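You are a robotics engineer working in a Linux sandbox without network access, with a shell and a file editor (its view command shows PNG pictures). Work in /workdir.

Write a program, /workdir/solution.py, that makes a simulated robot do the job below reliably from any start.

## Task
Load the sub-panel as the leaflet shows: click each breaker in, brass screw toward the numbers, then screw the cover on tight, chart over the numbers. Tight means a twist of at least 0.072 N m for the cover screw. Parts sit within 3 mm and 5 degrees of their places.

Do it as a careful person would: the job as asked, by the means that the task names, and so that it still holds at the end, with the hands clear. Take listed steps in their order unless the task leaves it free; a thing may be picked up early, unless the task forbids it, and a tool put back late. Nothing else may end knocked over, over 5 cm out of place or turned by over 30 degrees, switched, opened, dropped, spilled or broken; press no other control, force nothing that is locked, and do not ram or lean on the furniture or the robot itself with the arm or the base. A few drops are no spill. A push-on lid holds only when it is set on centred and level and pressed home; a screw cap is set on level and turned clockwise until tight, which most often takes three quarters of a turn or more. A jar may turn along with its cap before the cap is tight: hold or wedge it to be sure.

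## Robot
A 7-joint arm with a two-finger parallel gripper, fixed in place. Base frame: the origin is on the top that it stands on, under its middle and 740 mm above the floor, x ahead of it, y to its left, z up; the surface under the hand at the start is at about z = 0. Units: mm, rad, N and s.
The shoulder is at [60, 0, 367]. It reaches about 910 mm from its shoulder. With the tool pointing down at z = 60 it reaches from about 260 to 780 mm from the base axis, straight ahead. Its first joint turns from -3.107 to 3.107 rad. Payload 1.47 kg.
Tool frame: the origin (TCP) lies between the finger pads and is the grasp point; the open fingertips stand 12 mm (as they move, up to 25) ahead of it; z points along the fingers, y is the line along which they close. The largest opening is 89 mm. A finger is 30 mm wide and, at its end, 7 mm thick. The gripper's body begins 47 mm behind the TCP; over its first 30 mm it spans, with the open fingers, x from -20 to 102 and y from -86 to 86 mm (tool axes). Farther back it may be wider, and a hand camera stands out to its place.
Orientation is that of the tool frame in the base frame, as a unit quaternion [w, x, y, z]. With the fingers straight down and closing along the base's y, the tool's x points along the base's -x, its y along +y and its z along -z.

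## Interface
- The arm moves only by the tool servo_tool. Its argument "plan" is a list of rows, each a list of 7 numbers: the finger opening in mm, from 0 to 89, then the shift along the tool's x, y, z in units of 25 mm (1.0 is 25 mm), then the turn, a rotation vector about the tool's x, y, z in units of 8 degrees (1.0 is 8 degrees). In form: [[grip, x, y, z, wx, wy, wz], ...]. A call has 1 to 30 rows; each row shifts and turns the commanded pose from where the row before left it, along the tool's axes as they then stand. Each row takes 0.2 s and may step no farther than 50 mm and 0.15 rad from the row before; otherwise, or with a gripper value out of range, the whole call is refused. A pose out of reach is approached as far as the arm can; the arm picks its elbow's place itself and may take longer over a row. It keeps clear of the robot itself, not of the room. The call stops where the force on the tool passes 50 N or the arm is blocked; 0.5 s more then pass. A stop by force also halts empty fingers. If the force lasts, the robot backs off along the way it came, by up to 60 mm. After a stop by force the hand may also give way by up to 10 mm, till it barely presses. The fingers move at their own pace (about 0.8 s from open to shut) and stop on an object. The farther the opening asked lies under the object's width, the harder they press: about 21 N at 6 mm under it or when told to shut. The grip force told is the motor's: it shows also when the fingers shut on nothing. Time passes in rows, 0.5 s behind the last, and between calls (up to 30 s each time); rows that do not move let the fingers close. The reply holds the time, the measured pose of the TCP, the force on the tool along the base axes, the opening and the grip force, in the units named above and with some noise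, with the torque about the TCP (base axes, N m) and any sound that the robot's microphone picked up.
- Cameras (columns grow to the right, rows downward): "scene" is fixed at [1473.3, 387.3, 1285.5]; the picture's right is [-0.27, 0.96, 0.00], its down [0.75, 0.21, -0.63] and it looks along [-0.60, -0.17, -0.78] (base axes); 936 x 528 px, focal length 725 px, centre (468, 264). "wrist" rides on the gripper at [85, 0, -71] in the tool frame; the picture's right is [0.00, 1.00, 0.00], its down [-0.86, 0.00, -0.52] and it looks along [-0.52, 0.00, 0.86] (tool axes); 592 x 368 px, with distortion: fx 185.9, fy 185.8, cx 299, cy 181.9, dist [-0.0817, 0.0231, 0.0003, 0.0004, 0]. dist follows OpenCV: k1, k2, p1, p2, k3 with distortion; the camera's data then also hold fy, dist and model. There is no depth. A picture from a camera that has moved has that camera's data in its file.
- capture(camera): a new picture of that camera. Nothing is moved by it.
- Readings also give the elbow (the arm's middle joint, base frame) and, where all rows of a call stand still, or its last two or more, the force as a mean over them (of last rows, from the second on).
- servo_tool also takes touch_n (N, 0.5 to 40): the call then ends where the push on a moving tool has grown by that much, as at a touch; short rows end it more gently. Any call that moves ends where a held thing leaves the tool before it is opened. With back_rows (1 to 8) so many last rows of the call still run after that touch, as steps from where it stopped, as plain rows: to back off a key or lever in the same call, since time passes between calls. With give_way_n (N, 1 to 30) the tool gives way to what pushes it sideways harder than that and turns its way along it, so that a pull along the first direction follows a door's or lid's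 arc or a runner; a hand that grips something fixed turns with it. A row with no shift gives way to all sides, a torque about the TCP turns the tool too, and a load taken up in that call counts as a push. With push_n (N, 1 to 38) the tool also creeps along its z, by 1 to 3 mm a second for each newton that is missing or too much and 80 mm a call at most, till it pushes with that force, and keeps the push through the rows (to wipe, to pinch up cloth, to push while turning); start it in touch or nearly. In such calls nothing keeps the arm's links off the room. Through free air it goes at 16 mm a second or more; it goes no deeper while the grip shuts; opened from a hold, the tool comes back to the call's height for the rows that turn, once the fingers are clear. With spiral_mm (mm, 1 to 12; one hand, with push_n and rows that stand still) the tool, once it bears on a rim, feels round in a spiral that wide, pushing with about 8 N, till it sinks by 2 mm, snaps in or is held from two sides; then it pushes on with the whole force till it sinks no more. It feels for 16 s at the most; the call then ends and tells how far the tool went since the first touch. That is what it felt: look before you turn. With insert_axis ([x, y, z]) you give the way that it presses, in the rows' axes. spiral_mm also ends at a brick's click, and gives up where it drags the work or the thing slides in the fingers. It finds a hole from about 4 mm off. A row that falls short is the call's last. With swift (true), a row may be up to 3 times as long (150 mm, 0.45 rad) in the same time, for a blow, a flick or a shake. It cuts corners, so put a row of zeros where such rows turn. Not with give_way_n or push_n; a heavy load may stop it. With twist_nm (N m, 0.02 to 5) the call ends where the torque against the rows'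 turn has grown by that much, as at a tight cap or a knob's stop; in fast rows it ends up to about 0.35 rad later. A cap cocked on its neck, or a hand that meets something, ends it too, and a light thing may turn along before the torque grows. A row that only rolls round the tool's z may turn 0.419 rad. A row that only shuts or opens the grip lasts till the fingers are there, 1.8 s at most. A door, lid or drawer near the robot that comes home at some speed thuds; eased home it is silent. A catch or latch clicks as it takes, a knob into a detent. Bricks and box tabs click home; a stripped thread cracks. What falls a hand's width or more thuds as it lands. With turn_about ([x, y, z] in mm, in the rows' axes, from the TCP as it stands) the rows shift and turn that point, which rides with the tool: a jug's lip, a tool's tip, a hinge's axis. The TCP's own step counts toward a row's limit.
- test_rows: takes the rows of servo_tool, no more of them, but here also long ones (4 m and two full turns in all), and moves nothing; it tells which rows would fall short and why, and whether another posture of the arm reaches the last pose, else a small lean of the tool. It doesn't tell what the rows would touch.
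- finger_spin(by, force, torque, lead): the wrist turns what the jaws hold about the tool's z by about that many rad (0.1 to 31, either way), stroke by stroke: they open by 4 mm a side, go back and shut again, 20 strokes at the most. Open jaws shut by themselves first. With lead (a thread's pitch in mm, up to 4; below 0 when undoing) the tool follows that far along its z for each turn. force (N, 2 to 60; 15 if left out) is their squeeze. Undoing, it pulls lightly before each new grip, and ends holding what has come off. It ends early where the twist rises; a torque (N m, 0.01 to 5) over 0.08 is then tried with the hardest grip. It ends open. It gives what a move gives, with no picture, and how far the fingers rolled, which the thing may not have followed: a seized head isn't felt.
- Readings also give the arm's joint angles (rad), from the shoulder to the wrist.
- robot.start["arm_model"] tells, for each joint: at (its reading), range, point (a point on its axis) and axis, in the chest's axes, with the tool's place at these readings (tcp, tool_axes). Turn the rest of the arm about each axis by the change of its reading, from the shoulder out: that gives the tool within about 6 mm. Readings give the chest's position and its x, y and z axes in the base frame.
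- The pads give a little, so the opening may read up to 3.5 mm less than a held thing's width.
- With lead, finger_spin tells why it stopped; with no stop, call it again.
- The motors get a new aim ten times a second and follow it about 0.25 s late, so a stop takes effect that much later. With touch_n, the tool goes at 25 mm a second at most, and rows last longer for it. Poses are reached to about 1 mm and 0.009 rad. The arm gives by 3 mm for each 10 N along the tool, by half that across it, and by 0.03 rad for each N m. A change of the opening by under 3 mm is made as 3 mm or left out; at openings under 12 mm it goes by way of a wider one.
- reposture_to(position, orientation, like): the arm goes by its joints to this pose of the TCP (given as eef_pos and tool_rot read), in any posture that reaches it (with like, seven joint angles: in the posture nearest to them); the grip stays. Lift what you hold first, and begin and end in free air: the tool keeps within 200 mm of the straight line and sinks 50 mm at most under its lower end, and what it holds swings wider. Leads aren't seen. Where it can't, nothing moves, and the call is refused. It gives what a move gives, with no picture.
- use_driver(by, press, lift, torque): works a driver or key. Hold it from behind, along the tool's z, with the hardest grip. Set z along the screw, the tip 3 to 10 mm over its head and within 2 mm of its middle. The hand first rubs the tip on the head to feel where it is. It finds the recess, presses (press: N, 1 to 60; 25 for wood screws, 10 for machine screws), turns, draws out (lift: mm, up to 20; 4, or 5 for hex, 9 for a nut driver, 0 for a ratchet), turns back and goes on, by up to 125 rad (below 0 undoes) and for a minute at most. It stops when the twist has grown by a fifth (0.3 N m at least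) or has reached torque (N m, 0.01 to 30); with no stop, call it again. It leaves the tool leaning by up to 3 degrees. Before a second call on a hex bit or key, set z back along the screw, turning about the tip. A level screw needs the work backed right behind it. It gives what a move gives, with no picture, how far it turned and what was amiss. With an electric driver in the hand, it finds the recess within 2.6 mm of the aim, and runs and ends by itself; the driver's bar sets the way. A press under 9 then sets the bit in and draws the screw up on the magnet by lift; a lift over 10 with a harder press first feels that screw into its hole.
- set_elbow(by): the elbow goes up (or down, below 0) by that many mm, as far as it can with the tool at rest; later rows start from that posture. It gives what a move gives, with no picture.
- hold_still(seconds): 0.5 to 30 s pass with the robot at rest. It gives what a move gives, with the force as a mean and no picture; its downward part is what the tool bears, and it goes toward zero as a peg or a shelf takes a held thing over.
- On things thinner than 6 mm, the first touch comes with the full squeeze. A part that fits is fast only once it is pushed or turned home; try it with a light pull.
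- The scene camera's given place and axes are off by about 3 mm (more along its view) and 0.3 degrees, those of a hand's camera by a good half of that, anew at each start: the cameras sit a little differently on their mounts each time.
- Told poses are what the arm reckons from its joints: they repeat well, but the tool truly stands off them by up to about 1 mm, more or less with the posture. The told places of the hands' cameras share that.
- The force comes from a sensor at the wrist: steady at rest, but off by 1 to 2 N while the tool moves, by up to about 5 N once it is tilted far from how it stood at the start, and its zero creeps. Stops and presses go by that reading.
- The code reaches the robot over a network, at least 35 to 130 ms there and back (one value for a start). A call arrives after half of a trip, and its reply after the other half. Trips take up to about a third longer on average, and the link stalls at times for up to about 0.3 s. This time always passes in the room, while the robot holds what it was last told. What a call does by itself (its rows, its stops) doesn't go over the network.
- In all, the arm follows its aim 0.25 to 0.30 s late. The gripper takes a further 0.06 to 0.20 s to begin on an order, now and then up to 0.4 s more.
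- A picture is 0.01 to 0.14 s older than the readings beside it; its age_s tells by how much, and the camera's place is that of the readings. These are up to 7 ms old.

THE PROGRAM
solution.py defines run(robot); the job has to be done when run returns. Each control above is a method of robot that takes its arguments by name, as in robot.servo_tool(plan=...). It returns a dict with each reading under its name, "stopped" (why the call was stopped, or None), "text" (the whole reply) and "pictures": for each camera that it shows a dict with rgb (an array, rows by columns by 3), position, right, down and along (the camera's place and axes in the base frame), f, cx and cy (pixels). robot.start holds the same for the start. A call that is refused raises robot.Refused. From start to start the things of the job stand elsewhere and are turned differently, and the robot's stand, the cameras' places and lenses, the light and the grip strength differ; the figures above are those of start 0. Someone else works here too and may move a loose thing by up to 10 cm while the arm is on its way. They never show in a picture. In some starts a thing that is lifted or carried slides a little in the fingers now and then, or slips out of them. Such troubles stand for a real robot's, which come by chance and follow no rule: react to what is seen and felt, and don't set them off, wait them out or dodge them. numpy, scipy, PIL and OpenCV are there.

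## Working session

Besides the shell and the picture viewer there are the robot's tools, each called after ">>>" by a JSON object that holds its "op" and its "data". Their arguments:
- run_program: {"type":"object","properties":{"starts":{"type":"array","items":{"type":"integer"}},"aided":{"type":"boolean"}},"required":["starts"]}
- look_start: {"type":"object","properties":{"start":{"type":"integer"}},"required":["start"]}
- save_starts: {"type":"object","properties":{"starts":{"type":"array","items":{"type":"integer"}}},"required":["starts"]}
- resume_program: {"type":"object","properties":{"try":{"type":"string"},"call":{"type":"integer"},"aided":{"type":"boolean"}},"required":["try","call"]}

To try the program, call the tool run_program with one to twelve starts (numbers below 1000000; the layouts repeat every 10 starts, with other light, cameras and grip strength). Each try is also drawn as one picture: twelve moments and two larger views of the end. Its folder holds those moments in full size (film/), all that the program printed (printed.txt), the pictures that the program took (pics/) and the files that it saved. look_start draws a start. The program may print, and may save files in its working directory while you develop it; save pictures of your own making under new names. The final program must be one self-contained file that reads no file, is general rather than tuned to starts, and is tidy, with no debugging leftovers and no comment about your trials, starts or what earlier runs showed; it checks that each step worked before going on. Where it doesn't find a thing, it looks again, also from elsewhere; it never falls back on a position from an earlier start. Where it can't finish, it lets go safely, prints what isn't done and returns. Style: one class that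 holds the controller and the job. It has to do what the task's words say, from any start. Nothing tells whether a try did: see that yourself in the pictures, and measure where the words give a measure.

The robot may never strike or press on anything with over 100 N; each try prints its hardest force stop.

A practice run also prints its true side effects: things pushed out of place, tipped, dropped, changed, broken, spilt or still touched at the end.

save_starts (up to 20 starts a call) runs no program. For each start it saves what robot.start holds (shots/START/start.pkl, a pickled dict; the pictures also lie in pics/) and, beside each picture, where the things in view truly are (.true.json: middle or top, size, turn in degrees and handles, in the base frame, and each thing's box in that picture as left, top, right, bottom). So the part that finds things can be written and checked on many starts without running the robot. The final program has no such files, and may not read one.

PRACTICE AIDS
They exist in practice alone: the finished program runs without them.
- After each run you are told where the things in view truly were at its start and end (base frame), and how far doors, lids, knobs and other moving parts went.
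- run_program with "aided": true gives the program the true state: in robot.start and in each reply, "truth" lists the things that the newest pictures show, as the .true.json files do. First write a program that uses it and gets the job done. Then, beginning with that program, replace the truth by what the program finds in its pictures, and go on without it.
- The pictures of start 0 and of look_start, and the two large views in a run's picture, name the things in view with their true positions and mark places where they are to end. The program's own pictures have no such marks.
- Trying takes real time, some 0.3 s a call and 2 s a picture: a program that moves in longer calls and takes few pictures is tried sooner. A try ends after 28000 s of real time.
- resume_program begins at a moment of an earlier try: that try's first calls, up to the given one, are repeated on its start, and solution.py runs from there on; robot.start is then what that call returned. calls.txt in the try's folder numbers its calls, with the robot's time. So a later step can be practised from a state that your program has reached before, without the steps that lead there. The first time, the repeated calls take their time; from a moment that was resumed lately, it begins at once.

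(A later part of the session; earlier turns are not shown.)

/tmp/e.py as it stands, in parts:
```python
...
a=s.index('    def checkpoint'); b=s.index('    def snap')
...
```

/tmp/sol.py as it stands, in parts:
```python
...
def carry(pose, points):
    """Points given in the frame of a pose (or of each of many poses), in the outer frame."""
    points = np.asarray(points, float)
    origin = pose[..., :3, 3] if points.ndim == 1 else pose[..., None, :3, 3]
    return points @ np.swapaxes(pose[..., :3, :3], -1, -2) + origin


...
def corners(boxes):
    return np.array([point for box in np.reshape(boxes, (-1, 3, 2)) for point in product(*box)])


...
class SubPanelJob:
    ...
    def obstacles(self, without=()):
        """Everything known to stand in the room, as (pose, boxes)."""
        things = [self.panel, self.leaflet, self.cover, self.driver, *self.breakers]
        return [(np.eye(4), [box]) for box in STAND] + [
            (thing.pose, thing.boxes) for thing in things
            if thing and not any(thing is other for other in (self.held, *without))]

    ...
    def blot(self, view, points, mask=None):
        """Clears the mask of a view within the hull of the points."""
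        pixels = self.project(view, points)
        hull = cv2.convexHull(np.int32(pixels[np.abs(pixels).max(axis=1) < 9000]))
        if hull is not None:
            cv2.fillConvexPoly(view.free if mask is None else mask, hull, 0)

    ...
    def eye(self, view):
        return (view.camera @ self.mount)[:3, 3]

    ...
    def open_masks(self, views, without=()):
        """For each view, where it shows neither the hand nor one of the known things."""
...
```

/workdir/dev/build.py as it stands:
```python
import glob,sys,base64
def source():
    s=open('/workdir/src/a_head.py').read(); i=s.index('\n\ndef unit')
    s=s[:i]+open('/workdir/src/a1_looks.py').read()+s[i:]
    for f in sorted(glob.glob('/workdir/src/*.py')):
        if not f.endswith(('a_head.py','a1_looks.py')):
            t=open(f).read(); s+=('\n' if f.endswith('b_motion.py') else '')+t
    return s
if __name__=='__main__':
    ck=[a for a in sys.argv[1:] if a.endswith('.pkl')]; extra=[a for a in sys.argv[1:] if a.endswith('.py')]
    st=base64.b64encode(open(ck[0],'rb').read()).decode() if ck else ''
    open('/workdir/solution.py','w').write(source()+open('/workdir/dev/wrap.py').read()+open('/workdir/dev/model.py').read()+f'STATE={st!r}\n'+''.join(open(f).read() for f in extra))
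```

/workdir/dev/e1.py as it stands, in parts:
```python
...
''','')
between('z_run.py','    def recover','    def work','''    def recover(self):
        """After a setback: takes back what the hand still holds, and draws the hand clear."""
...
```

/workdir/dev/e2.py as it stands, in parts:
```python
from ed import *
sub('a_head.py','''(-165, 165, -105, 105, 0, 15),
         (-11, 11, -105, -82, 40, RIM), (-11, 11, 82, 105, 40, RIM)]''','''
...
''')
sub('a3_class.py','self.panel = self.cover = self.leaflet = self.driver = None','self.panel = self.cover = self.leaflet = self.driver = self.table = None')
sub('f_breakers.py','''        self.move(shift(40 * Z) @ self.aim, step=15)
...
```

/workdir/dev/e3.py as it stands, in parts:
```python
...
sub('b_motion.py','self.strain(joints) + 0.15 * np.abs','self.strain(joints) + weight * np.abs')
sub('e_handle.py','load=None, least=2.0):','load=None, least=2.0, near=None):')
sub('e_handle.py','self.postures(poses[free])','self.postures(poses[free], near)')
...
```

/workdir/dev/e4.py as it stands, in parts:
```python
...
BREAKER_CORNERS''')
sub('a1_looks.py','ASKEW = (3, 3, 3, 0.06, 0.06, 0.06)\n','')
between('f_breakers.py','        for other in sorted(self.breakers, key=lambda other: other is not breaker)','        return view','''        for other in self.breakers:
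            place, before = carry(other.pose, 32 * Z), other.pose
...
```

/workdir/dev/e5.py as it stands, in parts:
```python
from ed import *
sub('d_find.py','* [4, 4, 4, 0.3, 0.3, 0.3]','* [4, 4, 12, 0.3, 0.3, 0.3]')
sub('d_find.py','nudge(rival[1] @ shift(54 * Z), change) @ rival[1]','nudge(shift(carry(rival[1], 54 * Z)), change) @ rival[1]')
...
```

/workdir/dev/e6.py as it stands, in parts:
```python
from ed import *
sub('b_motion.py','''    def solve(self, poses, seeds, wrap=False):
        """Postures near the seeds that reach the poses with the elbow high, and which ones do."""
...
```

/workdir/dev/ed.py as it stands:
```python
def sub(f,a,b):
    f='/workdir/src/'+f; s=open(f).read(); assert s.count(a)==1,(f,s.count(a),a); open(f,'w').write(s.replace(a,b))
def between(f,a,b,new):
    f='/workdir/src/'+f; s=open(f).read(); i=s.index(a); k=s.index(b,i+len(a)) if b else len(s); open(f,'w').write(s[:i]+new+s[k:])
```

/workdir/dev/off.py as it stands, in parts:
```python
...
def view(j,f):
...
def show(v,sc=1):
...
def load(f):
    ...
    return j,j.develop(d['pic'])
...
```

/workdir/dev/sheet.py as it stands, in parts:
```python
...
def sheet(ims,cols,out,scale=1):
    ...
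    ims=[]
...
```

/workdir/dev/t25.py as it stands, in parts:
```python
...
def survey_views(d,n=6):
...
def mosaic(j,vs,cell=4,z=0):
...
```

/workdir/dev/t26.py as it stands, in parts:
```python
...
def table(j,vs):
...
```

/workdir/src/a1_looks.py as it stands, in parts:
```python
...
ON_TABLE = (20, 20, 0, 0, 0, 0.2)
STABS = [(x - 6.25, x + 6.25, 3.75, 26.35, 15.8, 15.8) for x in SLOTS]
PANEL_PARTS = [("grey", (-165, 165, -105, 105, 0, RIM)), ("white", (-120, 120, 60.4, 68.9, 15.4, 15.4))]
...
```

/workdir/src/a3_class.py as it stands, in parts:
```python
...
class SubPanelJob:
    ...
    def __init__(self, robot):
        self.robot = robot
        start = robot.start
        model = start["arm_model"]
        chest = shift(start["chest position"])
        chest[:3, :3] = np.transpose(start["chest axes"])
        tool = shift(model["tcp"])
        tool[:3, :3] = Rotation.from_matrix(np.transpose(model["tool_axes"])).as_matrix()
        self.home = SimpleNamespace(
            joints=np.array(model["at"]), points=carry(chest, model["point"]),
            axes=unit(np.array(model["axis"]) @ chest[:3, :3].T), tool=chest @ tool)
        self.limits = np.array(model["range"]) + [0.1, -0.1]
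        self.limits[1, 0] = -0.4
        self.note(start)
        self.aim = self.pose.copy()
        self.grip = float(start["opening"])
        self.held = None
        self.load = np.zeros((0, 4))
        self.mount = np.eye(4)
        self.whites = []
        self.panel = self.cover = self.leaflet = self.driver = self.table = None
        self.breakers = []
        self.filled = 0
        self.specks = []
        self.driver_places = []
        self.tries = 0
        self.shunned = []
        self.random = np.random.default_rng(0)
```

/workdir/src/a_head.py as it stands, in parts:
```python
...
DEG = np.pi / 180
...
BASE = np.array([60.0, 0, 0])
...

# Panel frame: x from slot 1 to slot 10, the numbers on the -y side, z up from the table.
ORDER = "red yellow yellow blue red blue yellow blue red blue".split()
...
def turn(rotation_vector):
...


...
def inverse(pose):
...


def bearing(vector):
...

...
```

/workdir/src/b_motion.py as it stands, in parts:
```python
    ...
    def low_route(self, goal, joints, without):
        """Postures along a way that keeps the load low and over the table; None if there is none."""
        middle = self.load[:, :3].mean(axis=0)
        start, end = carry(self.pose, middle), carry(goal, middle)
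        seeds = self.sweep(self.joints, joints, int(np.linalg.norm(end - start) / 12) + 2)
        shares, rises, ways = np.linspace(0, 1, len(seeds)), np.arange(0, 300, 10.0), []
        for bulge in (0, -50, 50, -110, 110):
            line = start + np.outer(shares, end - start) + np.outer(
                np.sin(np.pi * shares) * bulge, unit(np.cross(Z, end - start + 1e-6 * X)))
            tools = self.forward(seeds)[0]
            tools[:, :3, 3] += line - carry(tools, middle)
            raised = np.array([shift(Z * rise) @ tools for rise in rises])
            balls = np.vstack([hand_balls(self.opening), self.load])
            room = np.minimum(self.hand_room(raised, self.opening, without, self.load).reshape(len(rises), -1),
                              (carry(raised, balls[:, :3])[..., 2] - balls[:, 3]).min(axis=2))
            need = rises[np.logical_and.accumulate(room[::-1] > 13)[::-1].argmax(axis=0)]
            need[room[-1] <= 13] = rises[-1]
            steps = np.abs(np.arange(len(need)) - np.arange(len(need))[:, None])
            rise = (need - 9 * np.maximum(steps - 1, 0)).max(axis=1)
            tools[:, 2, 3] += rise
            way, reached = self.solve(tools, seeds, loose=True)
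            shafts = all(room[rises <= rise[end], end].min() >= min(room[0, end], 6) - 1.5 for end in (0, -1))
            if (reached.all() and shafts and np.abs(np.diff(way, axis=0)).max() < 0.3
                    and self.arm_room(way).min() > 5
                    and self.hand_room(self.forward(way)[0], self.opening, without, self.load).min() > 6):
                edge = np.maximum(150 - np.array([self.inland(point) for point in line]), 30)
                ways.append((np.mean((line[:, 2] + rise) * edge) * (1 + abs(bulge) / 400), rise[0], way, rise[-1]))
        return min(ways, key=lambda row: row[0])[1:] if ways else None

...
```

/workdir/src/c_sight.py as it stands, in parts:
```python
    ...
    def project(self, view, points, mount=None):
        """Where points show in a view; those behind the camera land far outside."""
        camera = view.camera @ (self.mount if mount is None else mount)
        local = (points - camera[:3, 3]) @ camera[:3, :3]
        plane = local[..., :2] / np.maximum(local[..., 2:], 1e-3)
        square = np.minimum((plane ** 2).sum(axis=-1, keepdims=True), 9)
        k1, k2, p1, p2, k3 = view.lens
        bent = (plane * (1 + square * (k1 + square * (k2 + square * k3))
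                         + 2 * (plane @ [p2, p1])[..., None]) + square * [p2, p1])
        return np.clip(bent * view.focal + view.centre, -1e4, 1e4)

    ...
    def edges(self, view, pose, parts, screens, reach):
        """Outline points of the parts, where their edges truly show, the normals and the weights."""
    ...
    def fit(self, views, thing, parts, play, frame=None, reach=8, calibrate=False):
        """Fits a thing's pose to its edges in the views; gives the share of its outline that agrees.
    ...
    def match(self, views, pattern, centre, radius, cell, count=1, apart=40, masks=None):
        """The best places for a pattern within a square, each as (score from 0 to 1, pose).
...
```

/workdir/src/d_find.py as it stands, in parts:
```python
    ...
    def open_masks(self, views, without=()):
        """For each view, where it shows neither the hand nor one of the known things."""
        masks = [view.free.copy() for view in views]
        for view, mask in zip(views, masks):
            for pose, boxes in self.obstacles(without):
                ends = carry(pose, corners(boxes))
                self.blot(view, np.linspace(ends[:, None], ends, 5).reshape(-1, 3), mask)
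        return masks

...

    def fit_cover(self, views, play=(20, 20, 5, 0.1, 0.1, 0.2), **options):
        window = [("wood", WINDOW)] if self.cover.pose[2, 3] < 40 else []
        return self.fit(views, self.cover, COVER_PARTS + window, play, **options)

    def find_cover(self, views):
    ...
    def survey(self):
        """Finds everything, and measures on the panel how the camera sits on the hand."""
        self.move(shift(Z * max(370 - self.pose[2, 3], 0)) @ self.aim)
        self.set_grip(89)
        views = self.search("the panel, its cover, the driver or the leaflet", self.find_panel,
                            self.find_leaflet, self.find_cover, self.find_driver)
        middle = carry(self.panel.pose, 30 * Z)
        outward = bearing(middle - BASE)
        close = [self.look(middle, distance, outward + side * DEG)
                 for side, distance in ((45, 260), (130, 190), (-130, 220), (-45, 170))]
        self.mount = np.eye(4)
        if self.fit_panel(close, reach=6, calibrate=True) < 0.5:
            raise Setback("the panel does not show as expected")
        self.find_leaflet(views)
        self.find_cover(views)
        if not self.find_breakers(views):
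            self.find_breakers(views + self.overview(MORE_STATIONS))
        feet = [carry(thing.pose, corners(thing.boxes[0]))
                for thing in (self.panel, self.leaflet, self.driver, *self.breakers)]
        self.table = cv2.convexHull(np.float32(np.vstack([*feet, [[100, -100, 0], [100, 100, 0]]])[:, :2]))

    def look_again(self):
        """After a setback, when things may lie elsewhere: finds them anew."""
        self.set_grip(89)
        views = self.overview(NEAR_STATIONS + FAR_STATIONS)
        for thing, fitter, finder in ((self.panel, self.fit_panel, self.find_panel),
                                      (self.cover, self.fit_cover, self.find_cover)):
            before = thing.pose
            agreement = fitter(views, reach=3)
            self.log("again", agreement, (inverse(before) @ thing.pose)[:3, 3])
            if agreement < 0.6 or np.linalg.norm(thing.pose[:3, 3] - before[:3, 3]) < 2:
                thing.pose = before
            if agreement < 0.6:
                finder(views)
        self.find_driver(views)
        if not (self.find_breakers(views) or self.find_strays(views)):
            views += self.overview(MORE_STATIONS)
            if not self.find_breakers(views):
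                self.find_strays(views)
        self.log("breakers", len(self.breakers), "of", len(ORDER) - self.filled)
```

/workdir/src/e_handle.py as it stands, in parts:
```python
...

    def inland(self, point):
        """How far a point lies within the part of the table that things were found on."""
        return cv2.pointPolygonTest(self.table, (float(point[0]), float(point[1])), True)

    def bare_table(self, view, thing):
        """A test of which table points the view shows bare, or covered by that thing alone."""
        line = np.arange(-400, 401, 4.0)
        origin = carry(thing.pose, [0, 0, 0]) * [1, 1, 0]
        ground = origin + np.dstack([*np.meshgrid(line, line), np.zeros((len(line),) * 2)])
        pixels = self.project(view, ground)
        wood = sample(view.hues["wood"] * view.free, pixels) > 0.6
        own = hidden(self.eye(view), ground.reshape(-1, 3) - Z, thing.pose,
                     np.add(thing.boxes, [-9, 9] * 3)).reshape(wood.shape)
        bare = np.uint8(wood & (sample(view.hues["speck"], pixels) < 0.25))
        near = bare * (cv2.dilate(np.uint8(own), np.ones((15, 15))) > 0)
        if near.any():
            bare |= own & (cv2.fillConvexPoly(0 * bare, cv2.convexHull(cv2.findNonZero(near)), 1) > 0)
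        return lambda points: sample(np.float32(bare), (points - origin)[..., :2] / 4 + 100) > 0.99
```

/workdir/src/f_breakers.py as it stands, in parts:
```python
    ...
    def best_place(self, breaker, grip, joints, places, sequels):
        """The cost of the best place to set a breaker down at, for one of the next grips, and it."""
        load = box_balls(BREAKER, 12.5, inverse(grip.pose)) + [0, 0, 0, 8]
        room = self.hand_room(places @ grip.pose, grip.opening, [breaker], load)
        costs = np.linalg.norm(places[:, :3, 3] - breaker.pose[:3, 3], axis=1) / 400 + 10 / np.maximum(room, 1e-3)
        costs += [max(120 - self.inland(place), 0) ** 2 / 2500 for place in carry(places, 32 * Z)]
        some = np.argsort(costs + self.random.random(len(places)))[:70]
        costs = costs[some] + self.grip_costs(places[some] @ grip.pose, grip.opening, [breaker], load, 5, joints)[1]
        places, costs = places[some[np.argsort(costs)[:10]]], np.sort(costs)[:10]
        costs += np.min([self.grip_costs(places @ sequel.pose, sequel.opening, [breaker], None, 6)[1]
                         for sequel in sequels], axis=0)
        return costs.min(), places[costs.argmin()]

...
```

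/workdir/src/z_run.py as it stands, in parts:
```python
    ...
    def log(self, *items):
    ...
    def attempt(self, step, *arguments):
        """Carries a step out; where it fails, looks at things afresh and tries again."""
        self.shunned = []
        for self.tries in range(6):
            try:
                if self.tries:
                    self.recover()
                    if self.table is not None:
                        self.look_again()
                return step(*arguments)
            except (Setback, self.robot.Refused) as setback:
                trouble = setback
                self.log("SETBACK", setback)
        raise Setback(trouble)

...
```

View /workdir/v/a.png

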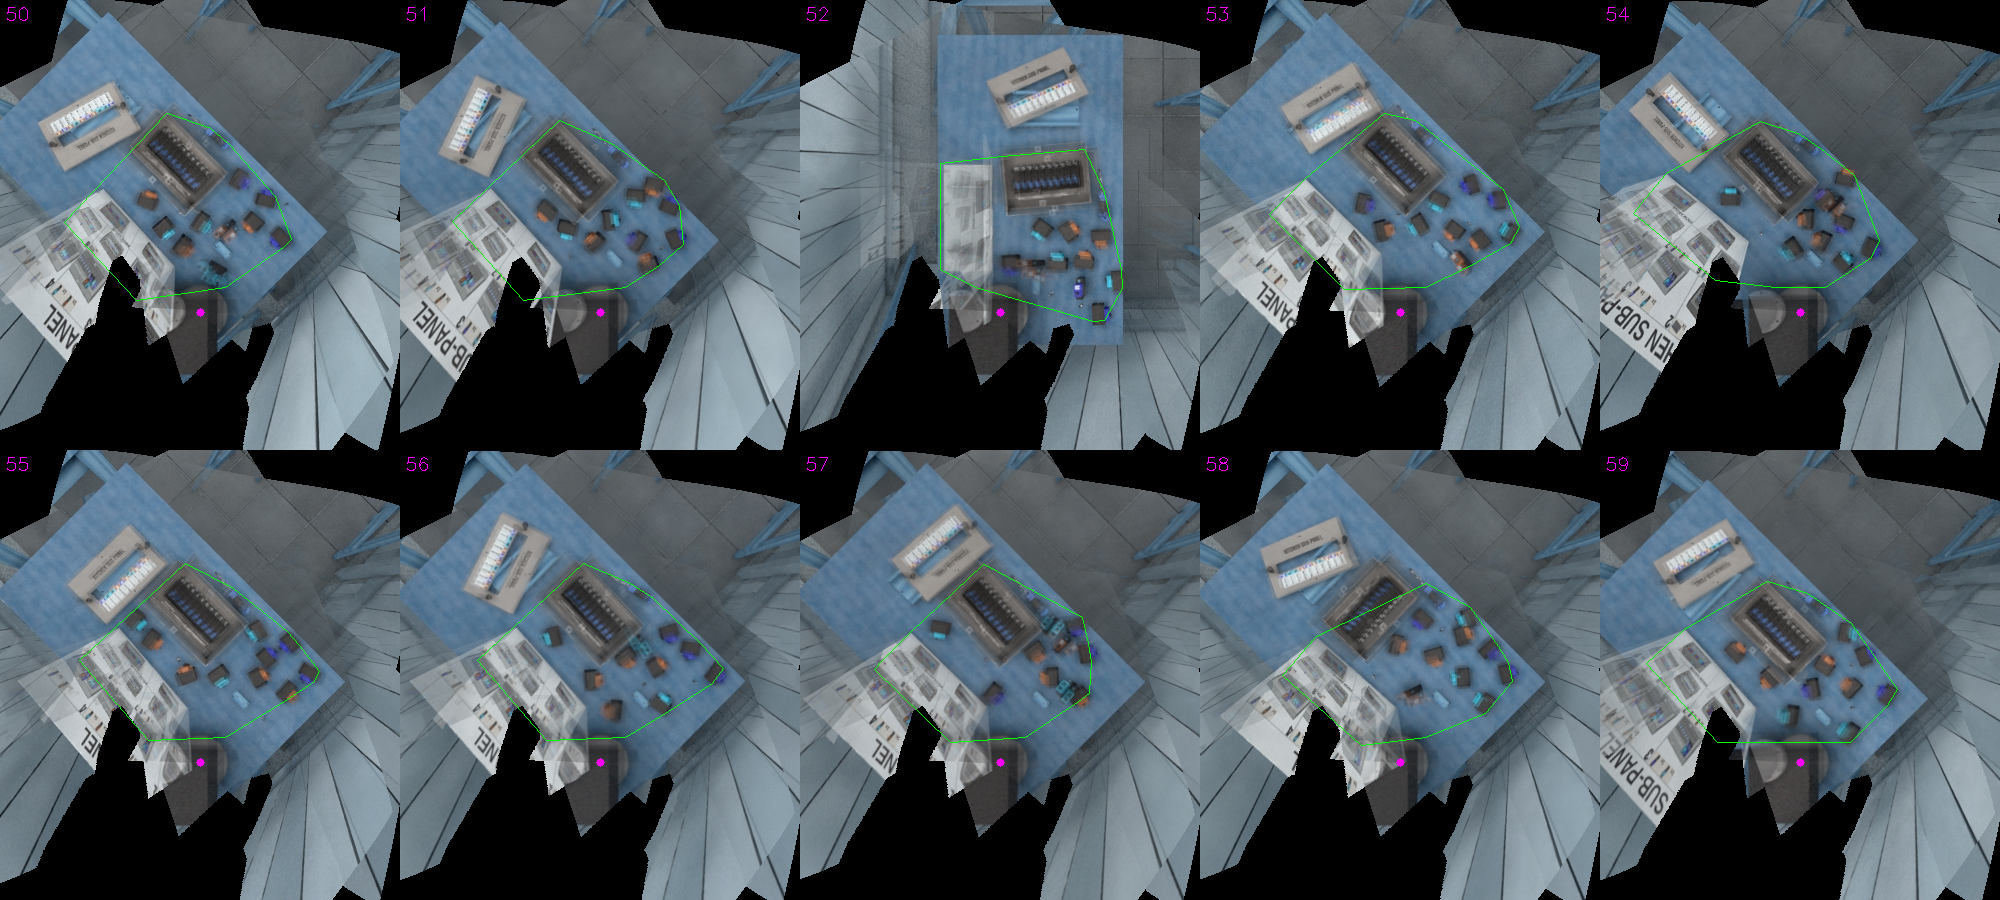

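```bash
cd /workdir/dev; for s in 50 52 56 57; do echo == $s; grep -n "SETBACK\|screw \|specks\|CHECK.*stage 1[1-9]" ../runs/031_start$s/log.txt | cut -c1-210 | head -40; done
```

```text
== 50
13:66 t107 SETBACK the arm was stopped: stopped in row 1: the held thing left the tool; the commanded pose is now the measured one
101:407 t645 SETBACK the arm was stopped: the held thing left the tool; the commanded pose is now the measured one
122:514 t804 SETBACK the arm was stopped: the held thing left the tool; the commanded pose is now the measured one
149:632 t984 CHECKPOINT 632 stage 11
177:750 t1173 CHECKPOINT 750 stage 12
178:776 t1203 specks [   0.95  406.     82.      0.92  436.   -344.      0.9   -32.   -170.      0.83  -86.   -172.      0.82  190.    106.      0.82  124.    124.      0.82  -22.   -190.      0.81    2.   -110
179:779 t1208 screw 0.9 [402.  82.] 4.71
180:783 t1214 screw 0.9 [402.  82.] 4.71
181:783 t1214 free screw 9 [ 0.71  0.   -0.7 ] [402.  142.    4.4]
186:805 t1253 screw 0.92 [401.  141.5] 7.06
187:808 t1260 screw 0.91 [401. 142.] 2.35
201:888 t1361 CHECKPOINT 888 stage 13
202:895 t1368 screw 0.5 [ 411. -369.] 0.0
203:899 t1373 screw 0.7 [ -35.  -155.5] 117.65
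204:902 t1376 screw 0.67 [ -82. -147.] 77.65
205:908 t1384 screw 0.72 [197.5 115. ] -122.35
206:911 t1390 screw 0.71 [188. 105.] -82.35
207:914 t1396 screw 0.6 [113.  121.5] 75.29
208:919 t1403 screw 0.73 [ -27. -165.] 115.29
209:922 t1412 screw 0.71 [ -31.5 -159.5] 112.94
210:927 t1420 screw 0.7 [ -16.  -108.5] 167.06
211:952 t1450 specks [   0.95  436.   -344.      0.91  -32.   -170.      0.83  192.    108.      0.82  -22.   -190.      0.82  -86.   -172.      0.82  124.    124.      0.81   10.   -110.      0.81  490.    382
212:956 t1457 screw 0.5 [ 411. -369.] 0.0
213:960 t1462 screw 0.7 [ -34.5 -155.5] 117.65
214:966 t1469 screw 0.73 [196.  113.5] -122.35
215:969 t1475 screw 0.72 [186.  103.5] 30.59
216:974 t1482 screw 0.79 [   3.  -201.5] 117.65
217:977 t1488 screw 0.68 [   0.  -195.5] 40.0
218:980 t1494 screw 0.7 [ -75.  -152.5] -110.59
219:985 t1501 screw 0.6 [113.5 122. ] 75.29
220:989 t1507 screw 0.7 [  19.  -107.5] -72.94
221:995 t1516 screw 0.72 [483. 379.] 28.24
222:1020 t1547 specks [   0.92  436.   -342.      0.9   -46.   -142.      0.87  -30.   -158.      0.83  184.    106.      0.83  -14.   -176.      0.81  122.    140.      0.81    2.   -194.      0.8    16.   -10
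223:1024 t1555 screw 0.5 [ 411. -367.] 0.0
224:1028 t1560 screw 0.7 [ -35.5 -156. ] -25.88
225:1031 t1563 screw 0.7 [ -19.5 -172. ] -30.59
226:1037 t1570 screw 0.73 [197. 114.] -124.71
227:1040 t1577 screw 0.72 [186.5 104. ] 30.59
228:1045 t1585 screw 0.7 [   4. -196.] 117.65
229:1050 t1592 screw 0.61 [132.5 162.5] -61.18
== 52
126:476 t724 CHECKPOINT 476 stage 11
132:501 t763 SETBACK the cover is not where it was
171:668 t1009 CHECKPOINT 668 stage 12
172:695 t1038 specks [   0.96   30.   -324.      0.95   76.   -204.      0.85  176.     34.      0.84  206.     34.      0.83  246.     34.      0.82  138.     74.      0.82   24.   -110.      0.82  336.     34
173:700 t1048 screw 0.92 [  32.5 -327. ] 129.41
174:703 t1056 screw 0.92 [  32.5 -327. ] 127.06
180:734 t1101 CHECKPOINT 734 stage 13
181:739 t1108 screw 0.93 [  72.5 -199. ] -56.47
182:742 t1114 screw 0.89 [  72.5 -199. ] -58.82
183:742 t1114 SETBACK no place to lay the screw down
187:769 t1146 screw 0.9 [  73.  -199.5] -58.82
188:772 t1155 screw 0.91 [  73.  -199.5] -56.47
189:772 t1155 SETBACK no place to lay the screw down
193:799 t1190 screw 0.87 [  73.  -199.5] -56.47
194:803 t1196 screw 0.86 [  73.  -199.5] -58.82
195:803 t1196 SETBACK no place to lay the screw down
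199:830 t1230 screw 0.84 [  74. -201.] -51.76
200:833 t1236 screw 0.88 [  73.  -199.5] -54.12
201:833 t1236 free screw 9 [-0.45  0.   -0.89] [  33.  -319.5    4.4]
204:851 t1265 screw 0.93 [  32.5 -319. ] -51.76
205:854 t1270 screw 0.91 [  33.  -319.5] -51.76
207:861 t1281 SETBACK no pose for this is within reach
212:895 t1323 screw 0.67 [185.   35.5] -164.71
213:898 t1325 screw 0.65 [194.5  35.5] -160.0
214:901 t1328 screw 0.69 [221.   35.5] -162.35
215:904 t1331 screw 0.7 [158.5  77. ] 127.06
216:909 t1338 screw 0.56 [   8. -135.] -49.41
217:914 t1344 screw 0.6 [323.5  36. ] -18.82
218:942 t1374 specks [   0.91   36.   -324.      0.83  138.     74.      0.82   20.   -110.      0.82  -18.   -110.      0.81  108.    -32.      0.81  382.     34.      0.81  354.     34.      0.81  110.      4
219:947 t1382 screw 0.92 [  33.  -319.5] -51.76
220:950 t1389 screw 0.92 [  33.5 -320. ] -51.76
222:957 t1400 SETBACK no pose for this is within reach
227:992 t1443 screw 0.67 [155.  89.] 127.06
228:997 t1450 screw 0.56 [  11. -135.] -91.76
229:1003 t1457 screw 0.71 [ -24.5 -109. ] 169.41
230:1007 t1464 screw 0.73 [107. -26.] -98.82
231:1010 t1466 screw 0.73 [107. -26.] -98.82
232:1015 t1477 screw 0.6 [358.   35.5] -16.47
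233:1018 t1479 screw 0.61 [330.5  35.5] -162.35
234:1021 t1482 screw 0.73 [107.   21.5] 96.47
== 56
122:504 t802 CHECKPOINT 504 stage 11
126:515 t823 SETBACK the fingers met something
133:554 t878 SETBACK the fingers met something
160:677 t1067 CHECKPOINT 677 stage 12
161:702 t1098 specks [   0.94  324.   -378.      0.9   316.   -178.      0.9   -20.   -252.      0.85   42.   -318.      0.85    8.   -286.      0.83   24.   -302.      0.82  -10.   -272.      0.82   26.   -110
162:706 t1105 screw 0.5 [ 299. -403.] 0.0
163:709 t1108 screw 0.91 [ 318.5 -178.5] 134.12
164:712 t1116 screw 0.91 [ 318.5 -178.5] 131.76
170:741 t1161 CHECKPOINT 741 stage 13
171:748 t1173 screw 0.5 [ -45. -277.] 0.0
172:751 t1176 screw 0.5 [  17. -343.] 0.0
173:754 t1179 screw 0.5 [ -17. -311.] 0.0
174:757 t1181 screw 0.5 [  -1. -327.] 0.0
175:760 t1184 screw 0.5 [ -35. -297.] 0.0
176:761 t1186 SETBACK the arm was stopped: the arm was blocked; the commanded pose is now the measured one
177:763 t1188 SETBACK the arm was stopped: stopped in row 3: the arm was blocked (hand on something outside); the commanded pose is now the measured one
178:765 t1190 SETBACK the arm was stopped: stopped in row 3: the arm was blocked (hand on something outside); the commanded pose is now the measured one
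179:767 t1192 SETBACK the arm was stopped: stopped in row 3: the arm was blocked (hand on something outside); the commanded pose is now the measured one
180:769 t1194 SETBACK the arm was stopped: stopped in row 3: the arm was blocked (hand on something outside); the commanded pose is now the measured one
181:771 t1196 SETBACK the arm was stopped: stopped in row 3: the arm was blocked (hand on something outside); the commanded pose is now the measured one
== 57
98:355 t582 SETBACK the fingers met something
124:470 t770 CHECKPOINT 470 stage 11
148:576 t944 CHECKPOINT 576 stage 12
149:601 t975 specks [   0.96  334.   -362.      0.94  414.     60.      0.88  -22.   -248.      0.85    4.   -282.      0.83   48.   -324.      0.83   20.   -298.      0.83    0.   -110.      0.81  230.     58.
150:605 t982 screw 0.5 [ 309. -387.] 0.0
151:610 t989 screw 0.88 [418.5  60.5] -162.35
152:614 t996 screw 0.91 [418.5  61.5] -157.65
153:614 t996 free screw 18.5 [ 0.17  0.   -0.99] [418.5 161.5   4.4]
156:637 t1030 screw 0.9 [416. 161.] -160.0
157:641 t1037 screw 0.91 [415.5 161. ] -157.65
165:684 t1093 CHECKPOINT 684 stage 13
166:691 t1105 screw 0.5 [ -47. -273.] 0.0
167:694 t1107 screw 0.5 [ -21. -307.] 0.0
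168:697 t1110 screw 0.5 [  23. -349.] 0.0
169:700 t1114 screw 0.5 [  -5. -323.] 0.0
170:703 t1119 screw 0.73 [  19. -109.] 7.06
171:706 t1124 screw 0.72 [  22.5 -107.5] 7.06
172:712 t1133 screw 0.72 [225.5  57.5] 28.24
173:737 t1162 specks [   0.95  334.   -364.      0.88  -22.   -248.      0.84    6.   -284.      0.84  228.     58.      0.83   50.   -326.      0.83   22.   -300.      0.83   -6.   -110.      0.82   -8.   -266
174:741 t1169 screw 0.5 [ 309. -389.] 0.0
175:745 t1174 screw 0.72 [ -25.5 -238. ] 122.35
176:748 t1176 screw 0.5 [ -19. -309.] 0.0
177:752 t1181 screw 0.72 [234.  66.] -120.0
178:756 t1188 screw 0.72 [234.5  66. ] -120.0
179:760 t1194 screw 0.5 [  25. -351.] 0.0
180:763 t1197 screw 0.5 [  -3. -325.] 0.0
181:766 t1202 screw 0.72 [  19.  -108.5] 9.41
182:769 t1208 screw 0.72 [  23. -107.] 7.06
183:773 t1218 screw 0.5 [ -33. -291.] 0.0
184:797 t1247 specks [   0.85  334.   -362.      0.81  -58.   -200.      0.8    -8.   -108.      0.79   24.   -106.      0.79  512.    348.      0.79  382.    216.      0.79  -78.   -188.      0.78  110.    -12
185:801 t1254 screw 0.5 [ 309. -387.] 0.0
186:805 t1260 screw 0.5 [ -83. -225.] 0.0
187:808 t1263 screw 0.71 [  17. -109.] 7.06
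188:809 t1267 SETBACK the arm was stopped: the arm was blocked; the commanded pose is now the measured one
189:811 t1269 SETBACK the arm was stopped: stopped in row 3: the arm was blocked (hand on something outside); the commanded pose is now the measured one
190:813 t1271 SETBACK the arm was stopped: stopped in row 3: the arm was blocked (hand on something outside); the commanded pose is now the measured one
191:815 t1273 SETBACK the arm was stopped: stopped in row 2: the arm was blocked (hand on something outside); the commanded pose is now the measured one
192:817 t1276 SETBACK the arm was stopped: stopped in row 3: the arm was blocked (hand on something outside); the commanded pose is now the measured one
193:819 t1278 SETBACK the arm was stopped: stopped in row 2: the arm was blocked (hand on something outside); the commanded pose is now the measured one
```

```bash
cd /workdir/dev; cat > /tmp/a.py <<'E'
from off import *
ims=[]
for f in ['031_start57/v0605','031_start56/v0706','031_start50/v0895']:
    j,v=load(f'/workdir/runs/{f}.pkl')
    m=j.open_masks([v])[0]
    im=show(v); ims.append(im.copy()); im[m<0.5]//=3; ims.append(im)
    for pose,boxes in j.obstacles():
        mk=v.free.copy(); ends=carry(pose,corners(boxes)); j.blot(v,np.linspace(ends[:, None], ends, 5).reshape(-1, 3),mk)
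        print(f,boxes[0],(mk<v.free).mean().round(2), j.eye(v))
sheet(ims,2,'/workdir/v/a.png')
E
PYTHONPATH=. python3 /tmp/a.py
```

```text
Traceback (most recent call last):
  File "/tmp/a.py", line 1, in <module>
    from off import *
  File "/workdir/dev/off.py", line 5, in <module>
    from sol import *
  File "/tmp/sol.py", line 9, in <module>
    import cv2
ModuleNotFoundError: No module named 'cv2'
```

View /workdir/v/a.png

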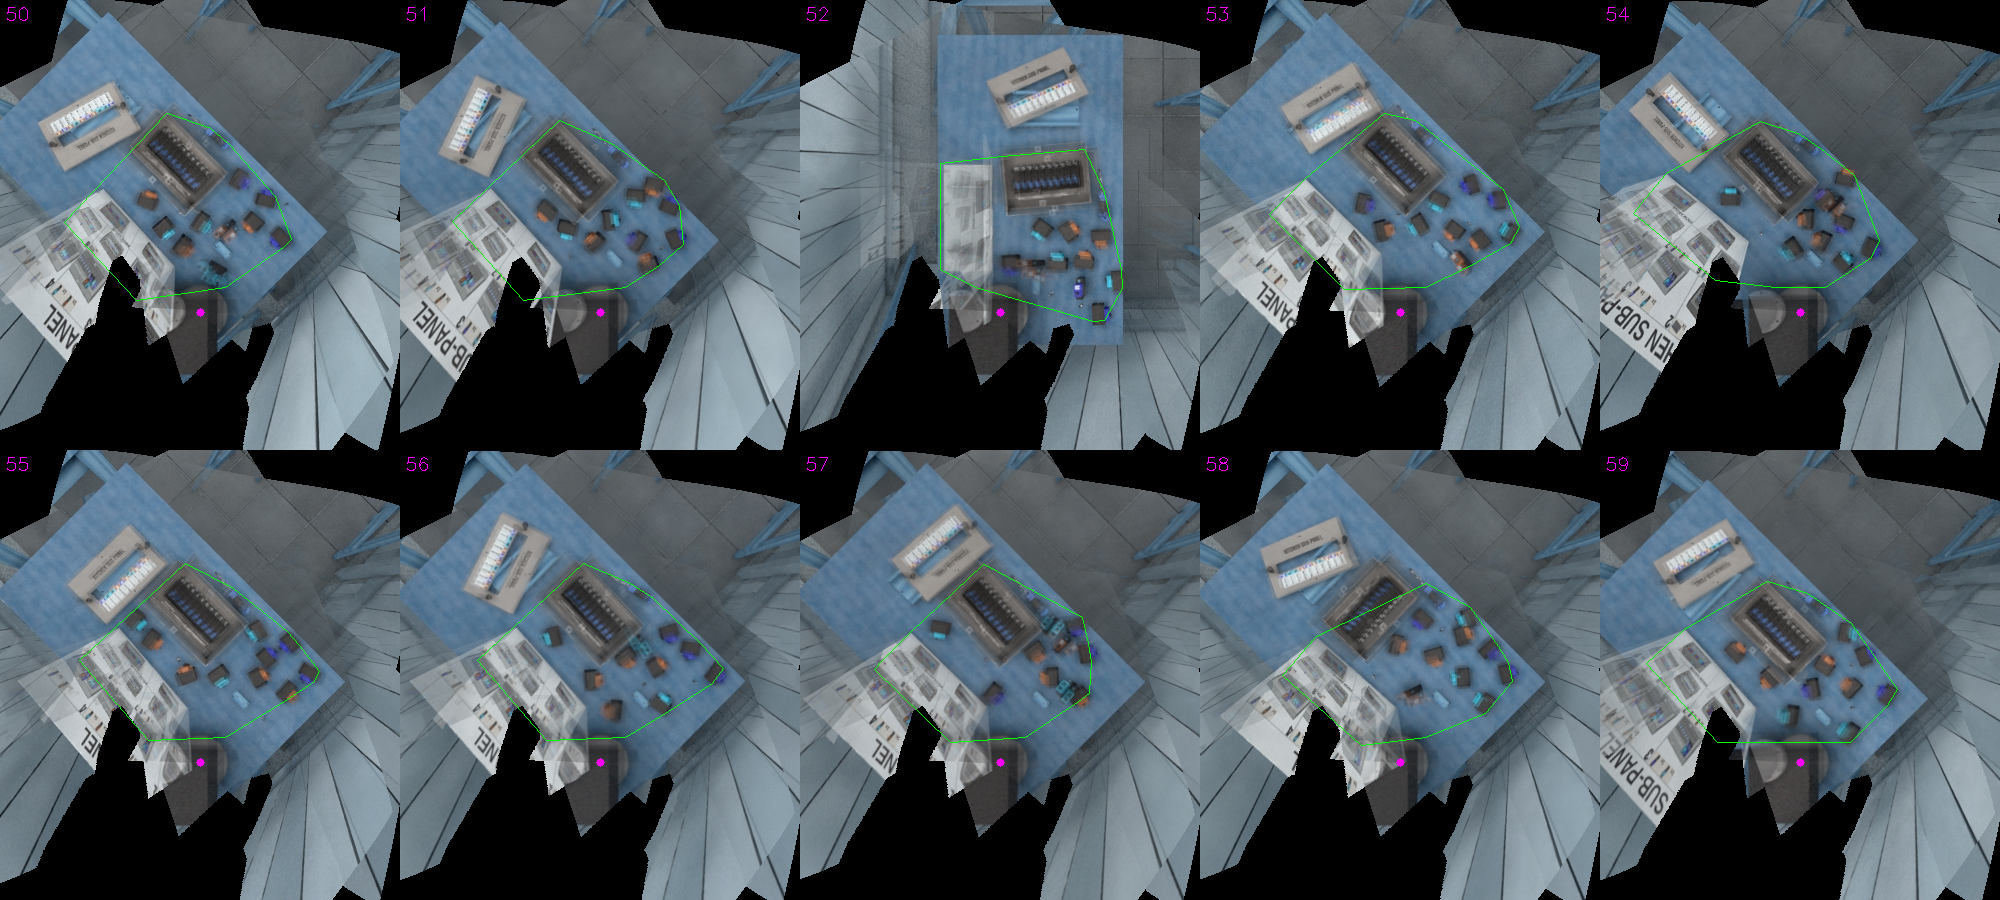

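```bash
cd /workdir/dev; cat > py <<'E'
#!/bin/bash
cd /workdir/dev; PYTHONPATH=/workdir/dev:$PYTHONPATH python3 "$@"
E
chmod +x py; ./py /tmp/a.py
```

```text
031_start57/v0605 (-137, 140, -132, 218, 68, 102) 0.0 [ 332.13 -363.01  150.78]
031_start57/v0605 (-100, 100, -100, 100, 0, 68) 0.0 [ 332.13 -363.01  150.78]
031_start57/v0605 (5, 118, -58, 58, 100, 420) 0.0 [ 332.13 -363.01  150.78]
031_start57/v0605 (-150, -60, 120, 210, 100, 1200) 0.0 [ 332.13 -363.01  150.78]
031_start57/v0605 (-165, 165, -105, -103, 0, 66.0) 0.74 [ 332.13 -363.01  150.78]
031_start57/v0605 (-212, 212, 0, 306, -60, 0) 0.0 [ 332.13 -363.01  150.78]
031_start57/v0605 (-168, 168, -108, -22, -2, 0) 0.0 [ 332.13 -363.01  150.78]
031_start57/v0605 (-46, 61, -17, 17, -16, 16) 0.0 [ 332.13 -363.01  150.78]
031_start56/v0706 (-137, 140, -132, 218, 68, 102) 0.0 [ 325.96 -378.58  150.29]
031_start56/v0706 (-100, 100, -100, 100, 0, 68) 0.0 [ 325.96 -378.58  150.29]
031_start56/v0706 (5, 118, -58, 58, 100, 420) 0.0 [ 325.96 -378.58  150.29]
031_start56/v0706 (-150, -60, 120, 210, 100, 1200) 0.0 [ 325.96 -378.58  150.29]
031_start56/v0706 (-165, 165, -105, -103, 0, 66.0) 0.75 [ 325.96 -378.58  150.29]
031_start56/v0706 (-212, 212, 0, 306, -60, 0) 0.0 [ 325.96 -378.58  150.29]
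031_start56/v0706 (-168, 168, -108, -22, -2, 0) 0.0 [ 325.96 -378.58  150.29]
031_start56/v0706 (-46, 61, -17, 17, -16, 16) 0.0 [ 325.96 -378.58  150.29]
031_start50/v0895 (-137, 140, -132, 218, 68, 102) 0.0 [ 436.98 -343.99  147.88]
031_start50/v0895 (-100, 100, -100, 100, 0, 68) 0.0 [ 436.98 -343.99  147.88]
031_start50/v0895 (5, 118, -58, 58, 100, 420) 0.0 [ 436.98 -343.99  147.88]
031_start50/v0895 (-150, -60, 120, 210, 100, 1200) 0.0 [ 436.98 -343.99  147.88]
031_start50/v0895 (-165, 165, -105, -103, 0, 66.0) 0.75 [ 436.98 -343.99  147.88]
031_start50/v0895 (-212, 212, 0, 306, -60, 0) 0.0 [ 436.98 -343.99  147.88]
031_start50/v0895 (-168, 168, -108, -22, -2, 0) 0.0 [ 436.98 -343.99  147.88]
031_start50/v0895 (-46, 61, -17, 17, -16, 16) 0.0 [ 436.98 -343.99  147.88]
```

```bash
cd /workdir/dev; cat > /tmp/e.py <<'E'
from ed import *
between('c_sight.py','        square = np.minimum((plane','        return np.clip(bent','''        inner = plane / np.maximum(np.sqrt((plane ** 2).sum(axis=-1, keepdims=True)) / 3, 1)
        square = (inner ** 2).sum(axis=-1, keepdims=True)
        k1, k2, p1, p2, k3 = view.lens
        bent = (plane * (1 + square * (k1 + square * (k2 + square * k3))
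                         + 2 * (inner @ [p2, p1])[..., None]) + square * [p2, p1])
''')
sub('a_head.py','''# Panel frame:''','''# Table frame: x along it, away from the robot. Walls stand behind the robot and the leaflet.
TABLE = (-620, 620, -370, 370, 0, 0)
WALLS = [(-1000, -845, -2000, 2000, 0, 2000), (-1000, 2000, 470, 600, 0, 2000)]

# Panel frame:''')
sub('a1_looks.py','''STABS = [''','''TABLE_PATTERN = [
    ("wood", 1, 0, [(-615, 615, -365, -320), (-615, 615, 320, 365), (-615, -570, -320, 320), (570, 615, -320, 320)]),
    ("wood", -1, 0, [(-620, 620, -420, -375), (-620, 620, 375, 420), (-670, -625, -370, 370), (625, 670, -370, 370)])]
STABS = [''')
sub('d_find.py','''    def fit_cover(''','''    def find_table(self, views):
        score, pose = self.match(views, TABLE_PATTERN, (450, 0), 450, 12)[0]
        pose = pose @ turn(Z * np.pi * (pose[:3, 0] @ (pose[:3, 3] - BASE) < 0))
        self.table = SimpleNamespace(pose=pose, boxes=[])
        agreement = self.fit(views, self.table, [("wood", TABLE)], ON_TABLE)
        self.log("table", score, agreement, self.table.pose[:2, 3], bearing(self.table.pose[:3, 0]) / DEG)
        side = np.sign(carry(inverse(pose), self.leaflet.pose[:3, 3])[1])
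        self.walls = [(self.table.pose @ np.diag([1, side, 1, 1]), WALLS)] if score > 0.65 else []
        return score > 0.65

    def fit_cover(''')
sub('d_find.py','''"the panel, its cover, the driver or the leaflet", self.find_panel,
                            self.find_leaflet, self.find_cover, self.find_driver)''','''"the panel, its cover, the driver, the leaflet or the table's edges",
                            self.find_panel, self.find_leaflet, self.find_cover, self.find_driver, self.find_table)''')
between('d_find.py','        feet = [carry','\n    def look_again','')
sub('d_find.py','''        self.find_cover(views)
        if not self.find_breakers''','''        self.find_cover(views)
        self.find_table(views)
        if not self.find_breakers''')
sub('a3_class.py','''        self.breakers = []
''','''        self.breakers = []
        self.walls = []
''')
sub('b_motion.py','''        for pose, boxes in self.obstacles(without):
            local''','''        for pose, boxes in self.obstacles(without) + self.walls:
            local''')
between('e_handle.py','    def inland(','    def bare_table','''    def inland(self, points):
        """How far points lie within the table's edges."""
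        return (TABLE[1:4:2] - np.abs(carry(inverse(self.table.pose), points)[..., :2])).min(axis=-1)

''')
sub('b_motion.py','np.maximum(150 - np.array([self.inland(point) for point in line]), 30)','np.maximum(190 - self.inland(line), 30)')
sub('f_breakers.py','[max(120 - self.inland(place), 0) ** 2 / 2500 for place in carry(places, 32 * Z)]','np.maximum(160 - self.inland(carry(places, 32 * Z)), 0) ** 2 / 2500')
sub('z_run.py','''                    if self.table is not None:
                        self.look_again()''','''                    if step != self.survey:
                        self.look_again()''')
E
./py /tmp/e.py; cat > /tmp/a.py <<'E'
from t25 import *
ims=[]
for s in range(50,60):
    j,vs=survey_views(f'031_start{s}'); j.walls=[]; t=time.time(); j.find_table(vs); print(time.time()-t, carry(inverse(j.table.pose),[0,0,0]), carry(inverse(j.table.pose),j.leaflet.pose[:3,3]))
    im,P=mosaic(j,vs); im=np.ascontiguousarray(im)
    cv2.polylines(im,[P(carry(j.table.pose,corners([TABLE]))[[0,2,6,4]])],True,(0,255,0)); ims.append(im)
sheet(ims,5,'/workdir/v/a.png')
E
./py /tmp/a.py
```

```text
0 table 0.79 0.79 [503.06 191.79] 45.02
0.7463526725769043 [-491.27  220.24    0.  ] [-74.78 153.03   0.  ]
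0 table 0.76 0.86 [466.66 225.06] 45.01
0.6770839691162109 [-489.1   170.89    0.  ] [-36.83 139.12   0.  ]
0 table 0.79 0.87 [ 492.08 -120.44] -0.01
0.6995513439178467 [-492.1   120.38    0.  ] [-111.19  153.19    0.  ]
0 table 0.8 0.78 [502.3  122.63] 45.07
0.6787078380584717 [-441.58  268.99    0.  ] [ -6.47 155.67   0.  ]
0 table 0.75 0.78 [466.72 226.39] 45.22
0.8126723766326904 [-489.45  171.81    0.  ] [ 70.96 134.78   0.  ]
0 table 0.81 0.88 [501.95 121.3 ] 44.98
0.6459214687347412 [-440.78  269.04    0.  ] [-39.03 132.56   0.  ]
0 table 0.79 0.74 [501.58 120.53] 45.27
0.7092247009277344 [-438.62  271.52    0.  ] [-28.46 137.38   0.  ]
0 table 0.81 0.9 [501.38 120.16] 44.92
0.6956033706665039 [-439.88  268.93    0.  ] [-30.3  151.61   0.  ]
0 table 0.8 0.88 [500.78 118.06] 44.97
0.6878952980041504 [-437.73  270.38    0.  ] [-57.47 138.33   0.  ]
0 table 0.76 0.69 [435.05 192.73] 45.23
0.6351556777954102 [-443.21  173.15    0.  ] [ 48.49 131.15   0.  ]
```

```bash
cd /workdir/dev; awk '$1>=590 && $1<=800' ../runs/031_start54/log.txt | cut -c1-170 | head -70; ls ../runs/031_start54/v06[5-9]* ../runs/031_start54/v07[0-3]* | xargs -n1 basename | tr '\n' ' '
```

```text
590 t919 carry True 0.0 3 0.0 0.3 96.9
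615 t947 again 0.97 [0.14 0.28 0.  ]
615 t947 again 0.91 [ 0.07 -0.04  0.02]
615 t947 breakers 2 of 2
618 t959 inspect blue lying 0.97 0.34 [-0.99 -0.24  0.  ]
618 t959 inspect red upright 1.0 2.0 [-0.44 -0.15  0.  ]
624 t969 carry True 20.0 55 0.0 0.29 184.68
632 t978 held 0.67 [ 0.19 -0.83  0.09] [-0.52 -0.29  0.09]
632 t978 panel 0.93 [0.01 0.15]
636 t986 touch [-0.82  0.21 -3.21]
637 t988 push [1.25 0.54 1.29] [-13.   -6.6  26.2] snap
640 t992 CHECKPOINT 640 stage 10
643 t996 inspect blue lying 0.96 0.4 [-0.77 -0.13  0.  ]
643 t996 set lying 110.0 75 [ 475.27 -190.69]
649 t1007 carry True 20.0 17 0.0 0.38 50.6
652 t1010 held 0.98 [-0.13  0.2  -0.51] [-0.04 -0.51  0.12]
660 t1020 inspect blue lying 0.8 0.15 [0.27 0.24 0.  ]
660 t1020 set upright 50.0 42 [439.54 -82.73]
668 t1034 carry True 20.0 36 0.0 0.04 99.77
675 t1042 held 0.84 [ 0.09 -0.58  0.17] [-0.35 -0.33  0.21]
683 t1054 inspect blue upright 1.0 1.99 [ 0.96  0.54 -0.  ]
689 t1067 carry True 25.0 47 0.0 0.35 185.42
692 t1074 held 0.69 [ 0.36 -0.91  0.23] [-0.56 -0.26  0.1 ]
692 t1074 panel 0.95 [0.2  0.17]
700 t1085 touch [-0.3  -0.14 -0.44]
701 t1088 push [0.63 0.06 1.86] [-13.2  -9.   27.8] snap
704 t1092 CHECKPOINT 704 stage 11
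710 t1100 cover 1.0 [-0.29 -0.53 -1.1 ] [755.56 475.99  17.62] [-0.15  0.19]
710 t1100 lift [-31.1   65.     6.57] [ 0.5   0.   -0.87]
721 t1114 gripped [-0.68  0.95 -0.53] 85.7
723 t1118 carry True 12.0 37 0.0 0.01 112.93
732 t1131 laid [ 0.49  0.25 10.57] stopped in row 9: the force on the tool changed by as much as was asked; the commanded pose now lies on the row's line, as far along as
741 t1144 cover 0.99 [-0.84 -1.09  1.14] [563.94 129.1   91.19] [ 5.04 -5.19]
741 t1144 panel 0.8 [-0.54 -0.11] [-0.43 16.51 36.29  0.77 11.35 10.08]
746 t1154 slide [149.   0.   0.] [ 0. -0. -1.] [ 11.71 -11.65 -36.29] 21.8
749 t1158 slid None [ 0.5 -1.5  0.8] [0.25 0.11 0.  ]
757 t1169 cover 0.99 [0.1  4.19 0.04] [570.94 122.01  91.36] [ 5.15 -4.8 ]
757 t1169 panel 0.81 [0.25 0.03] [-0.58 -0.53 36.76  0.76  8.41  9.96]
763 t1178 slide [-149.   -0.   -0.] [ 0.  0. -1.] [ 5.25 -6.61 -9.96] 21.8
769 t1184 slid None [ 1.1 -1.7  0.2] [0.31 0.21 0.01]
777 t1198 cover 0.98 [ 0.1   1.11 -1.48] [573.08 118.81  90.11] [7.67 0.16]
777 t1198 lift [ 27.12 -65.     3.12] [-0.17  0.   -0.98]
792 t1216 gripped [-0.51  0.35 -0.26] 85.7
794 t1218 carry True 10.0 10 0.0 0.81 131.67
v0652.pkl v0660.pkl v0675.pkl v0683.pkl v0692.pkl v0707.pkl v0710.pkl v0738.pkl 
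```

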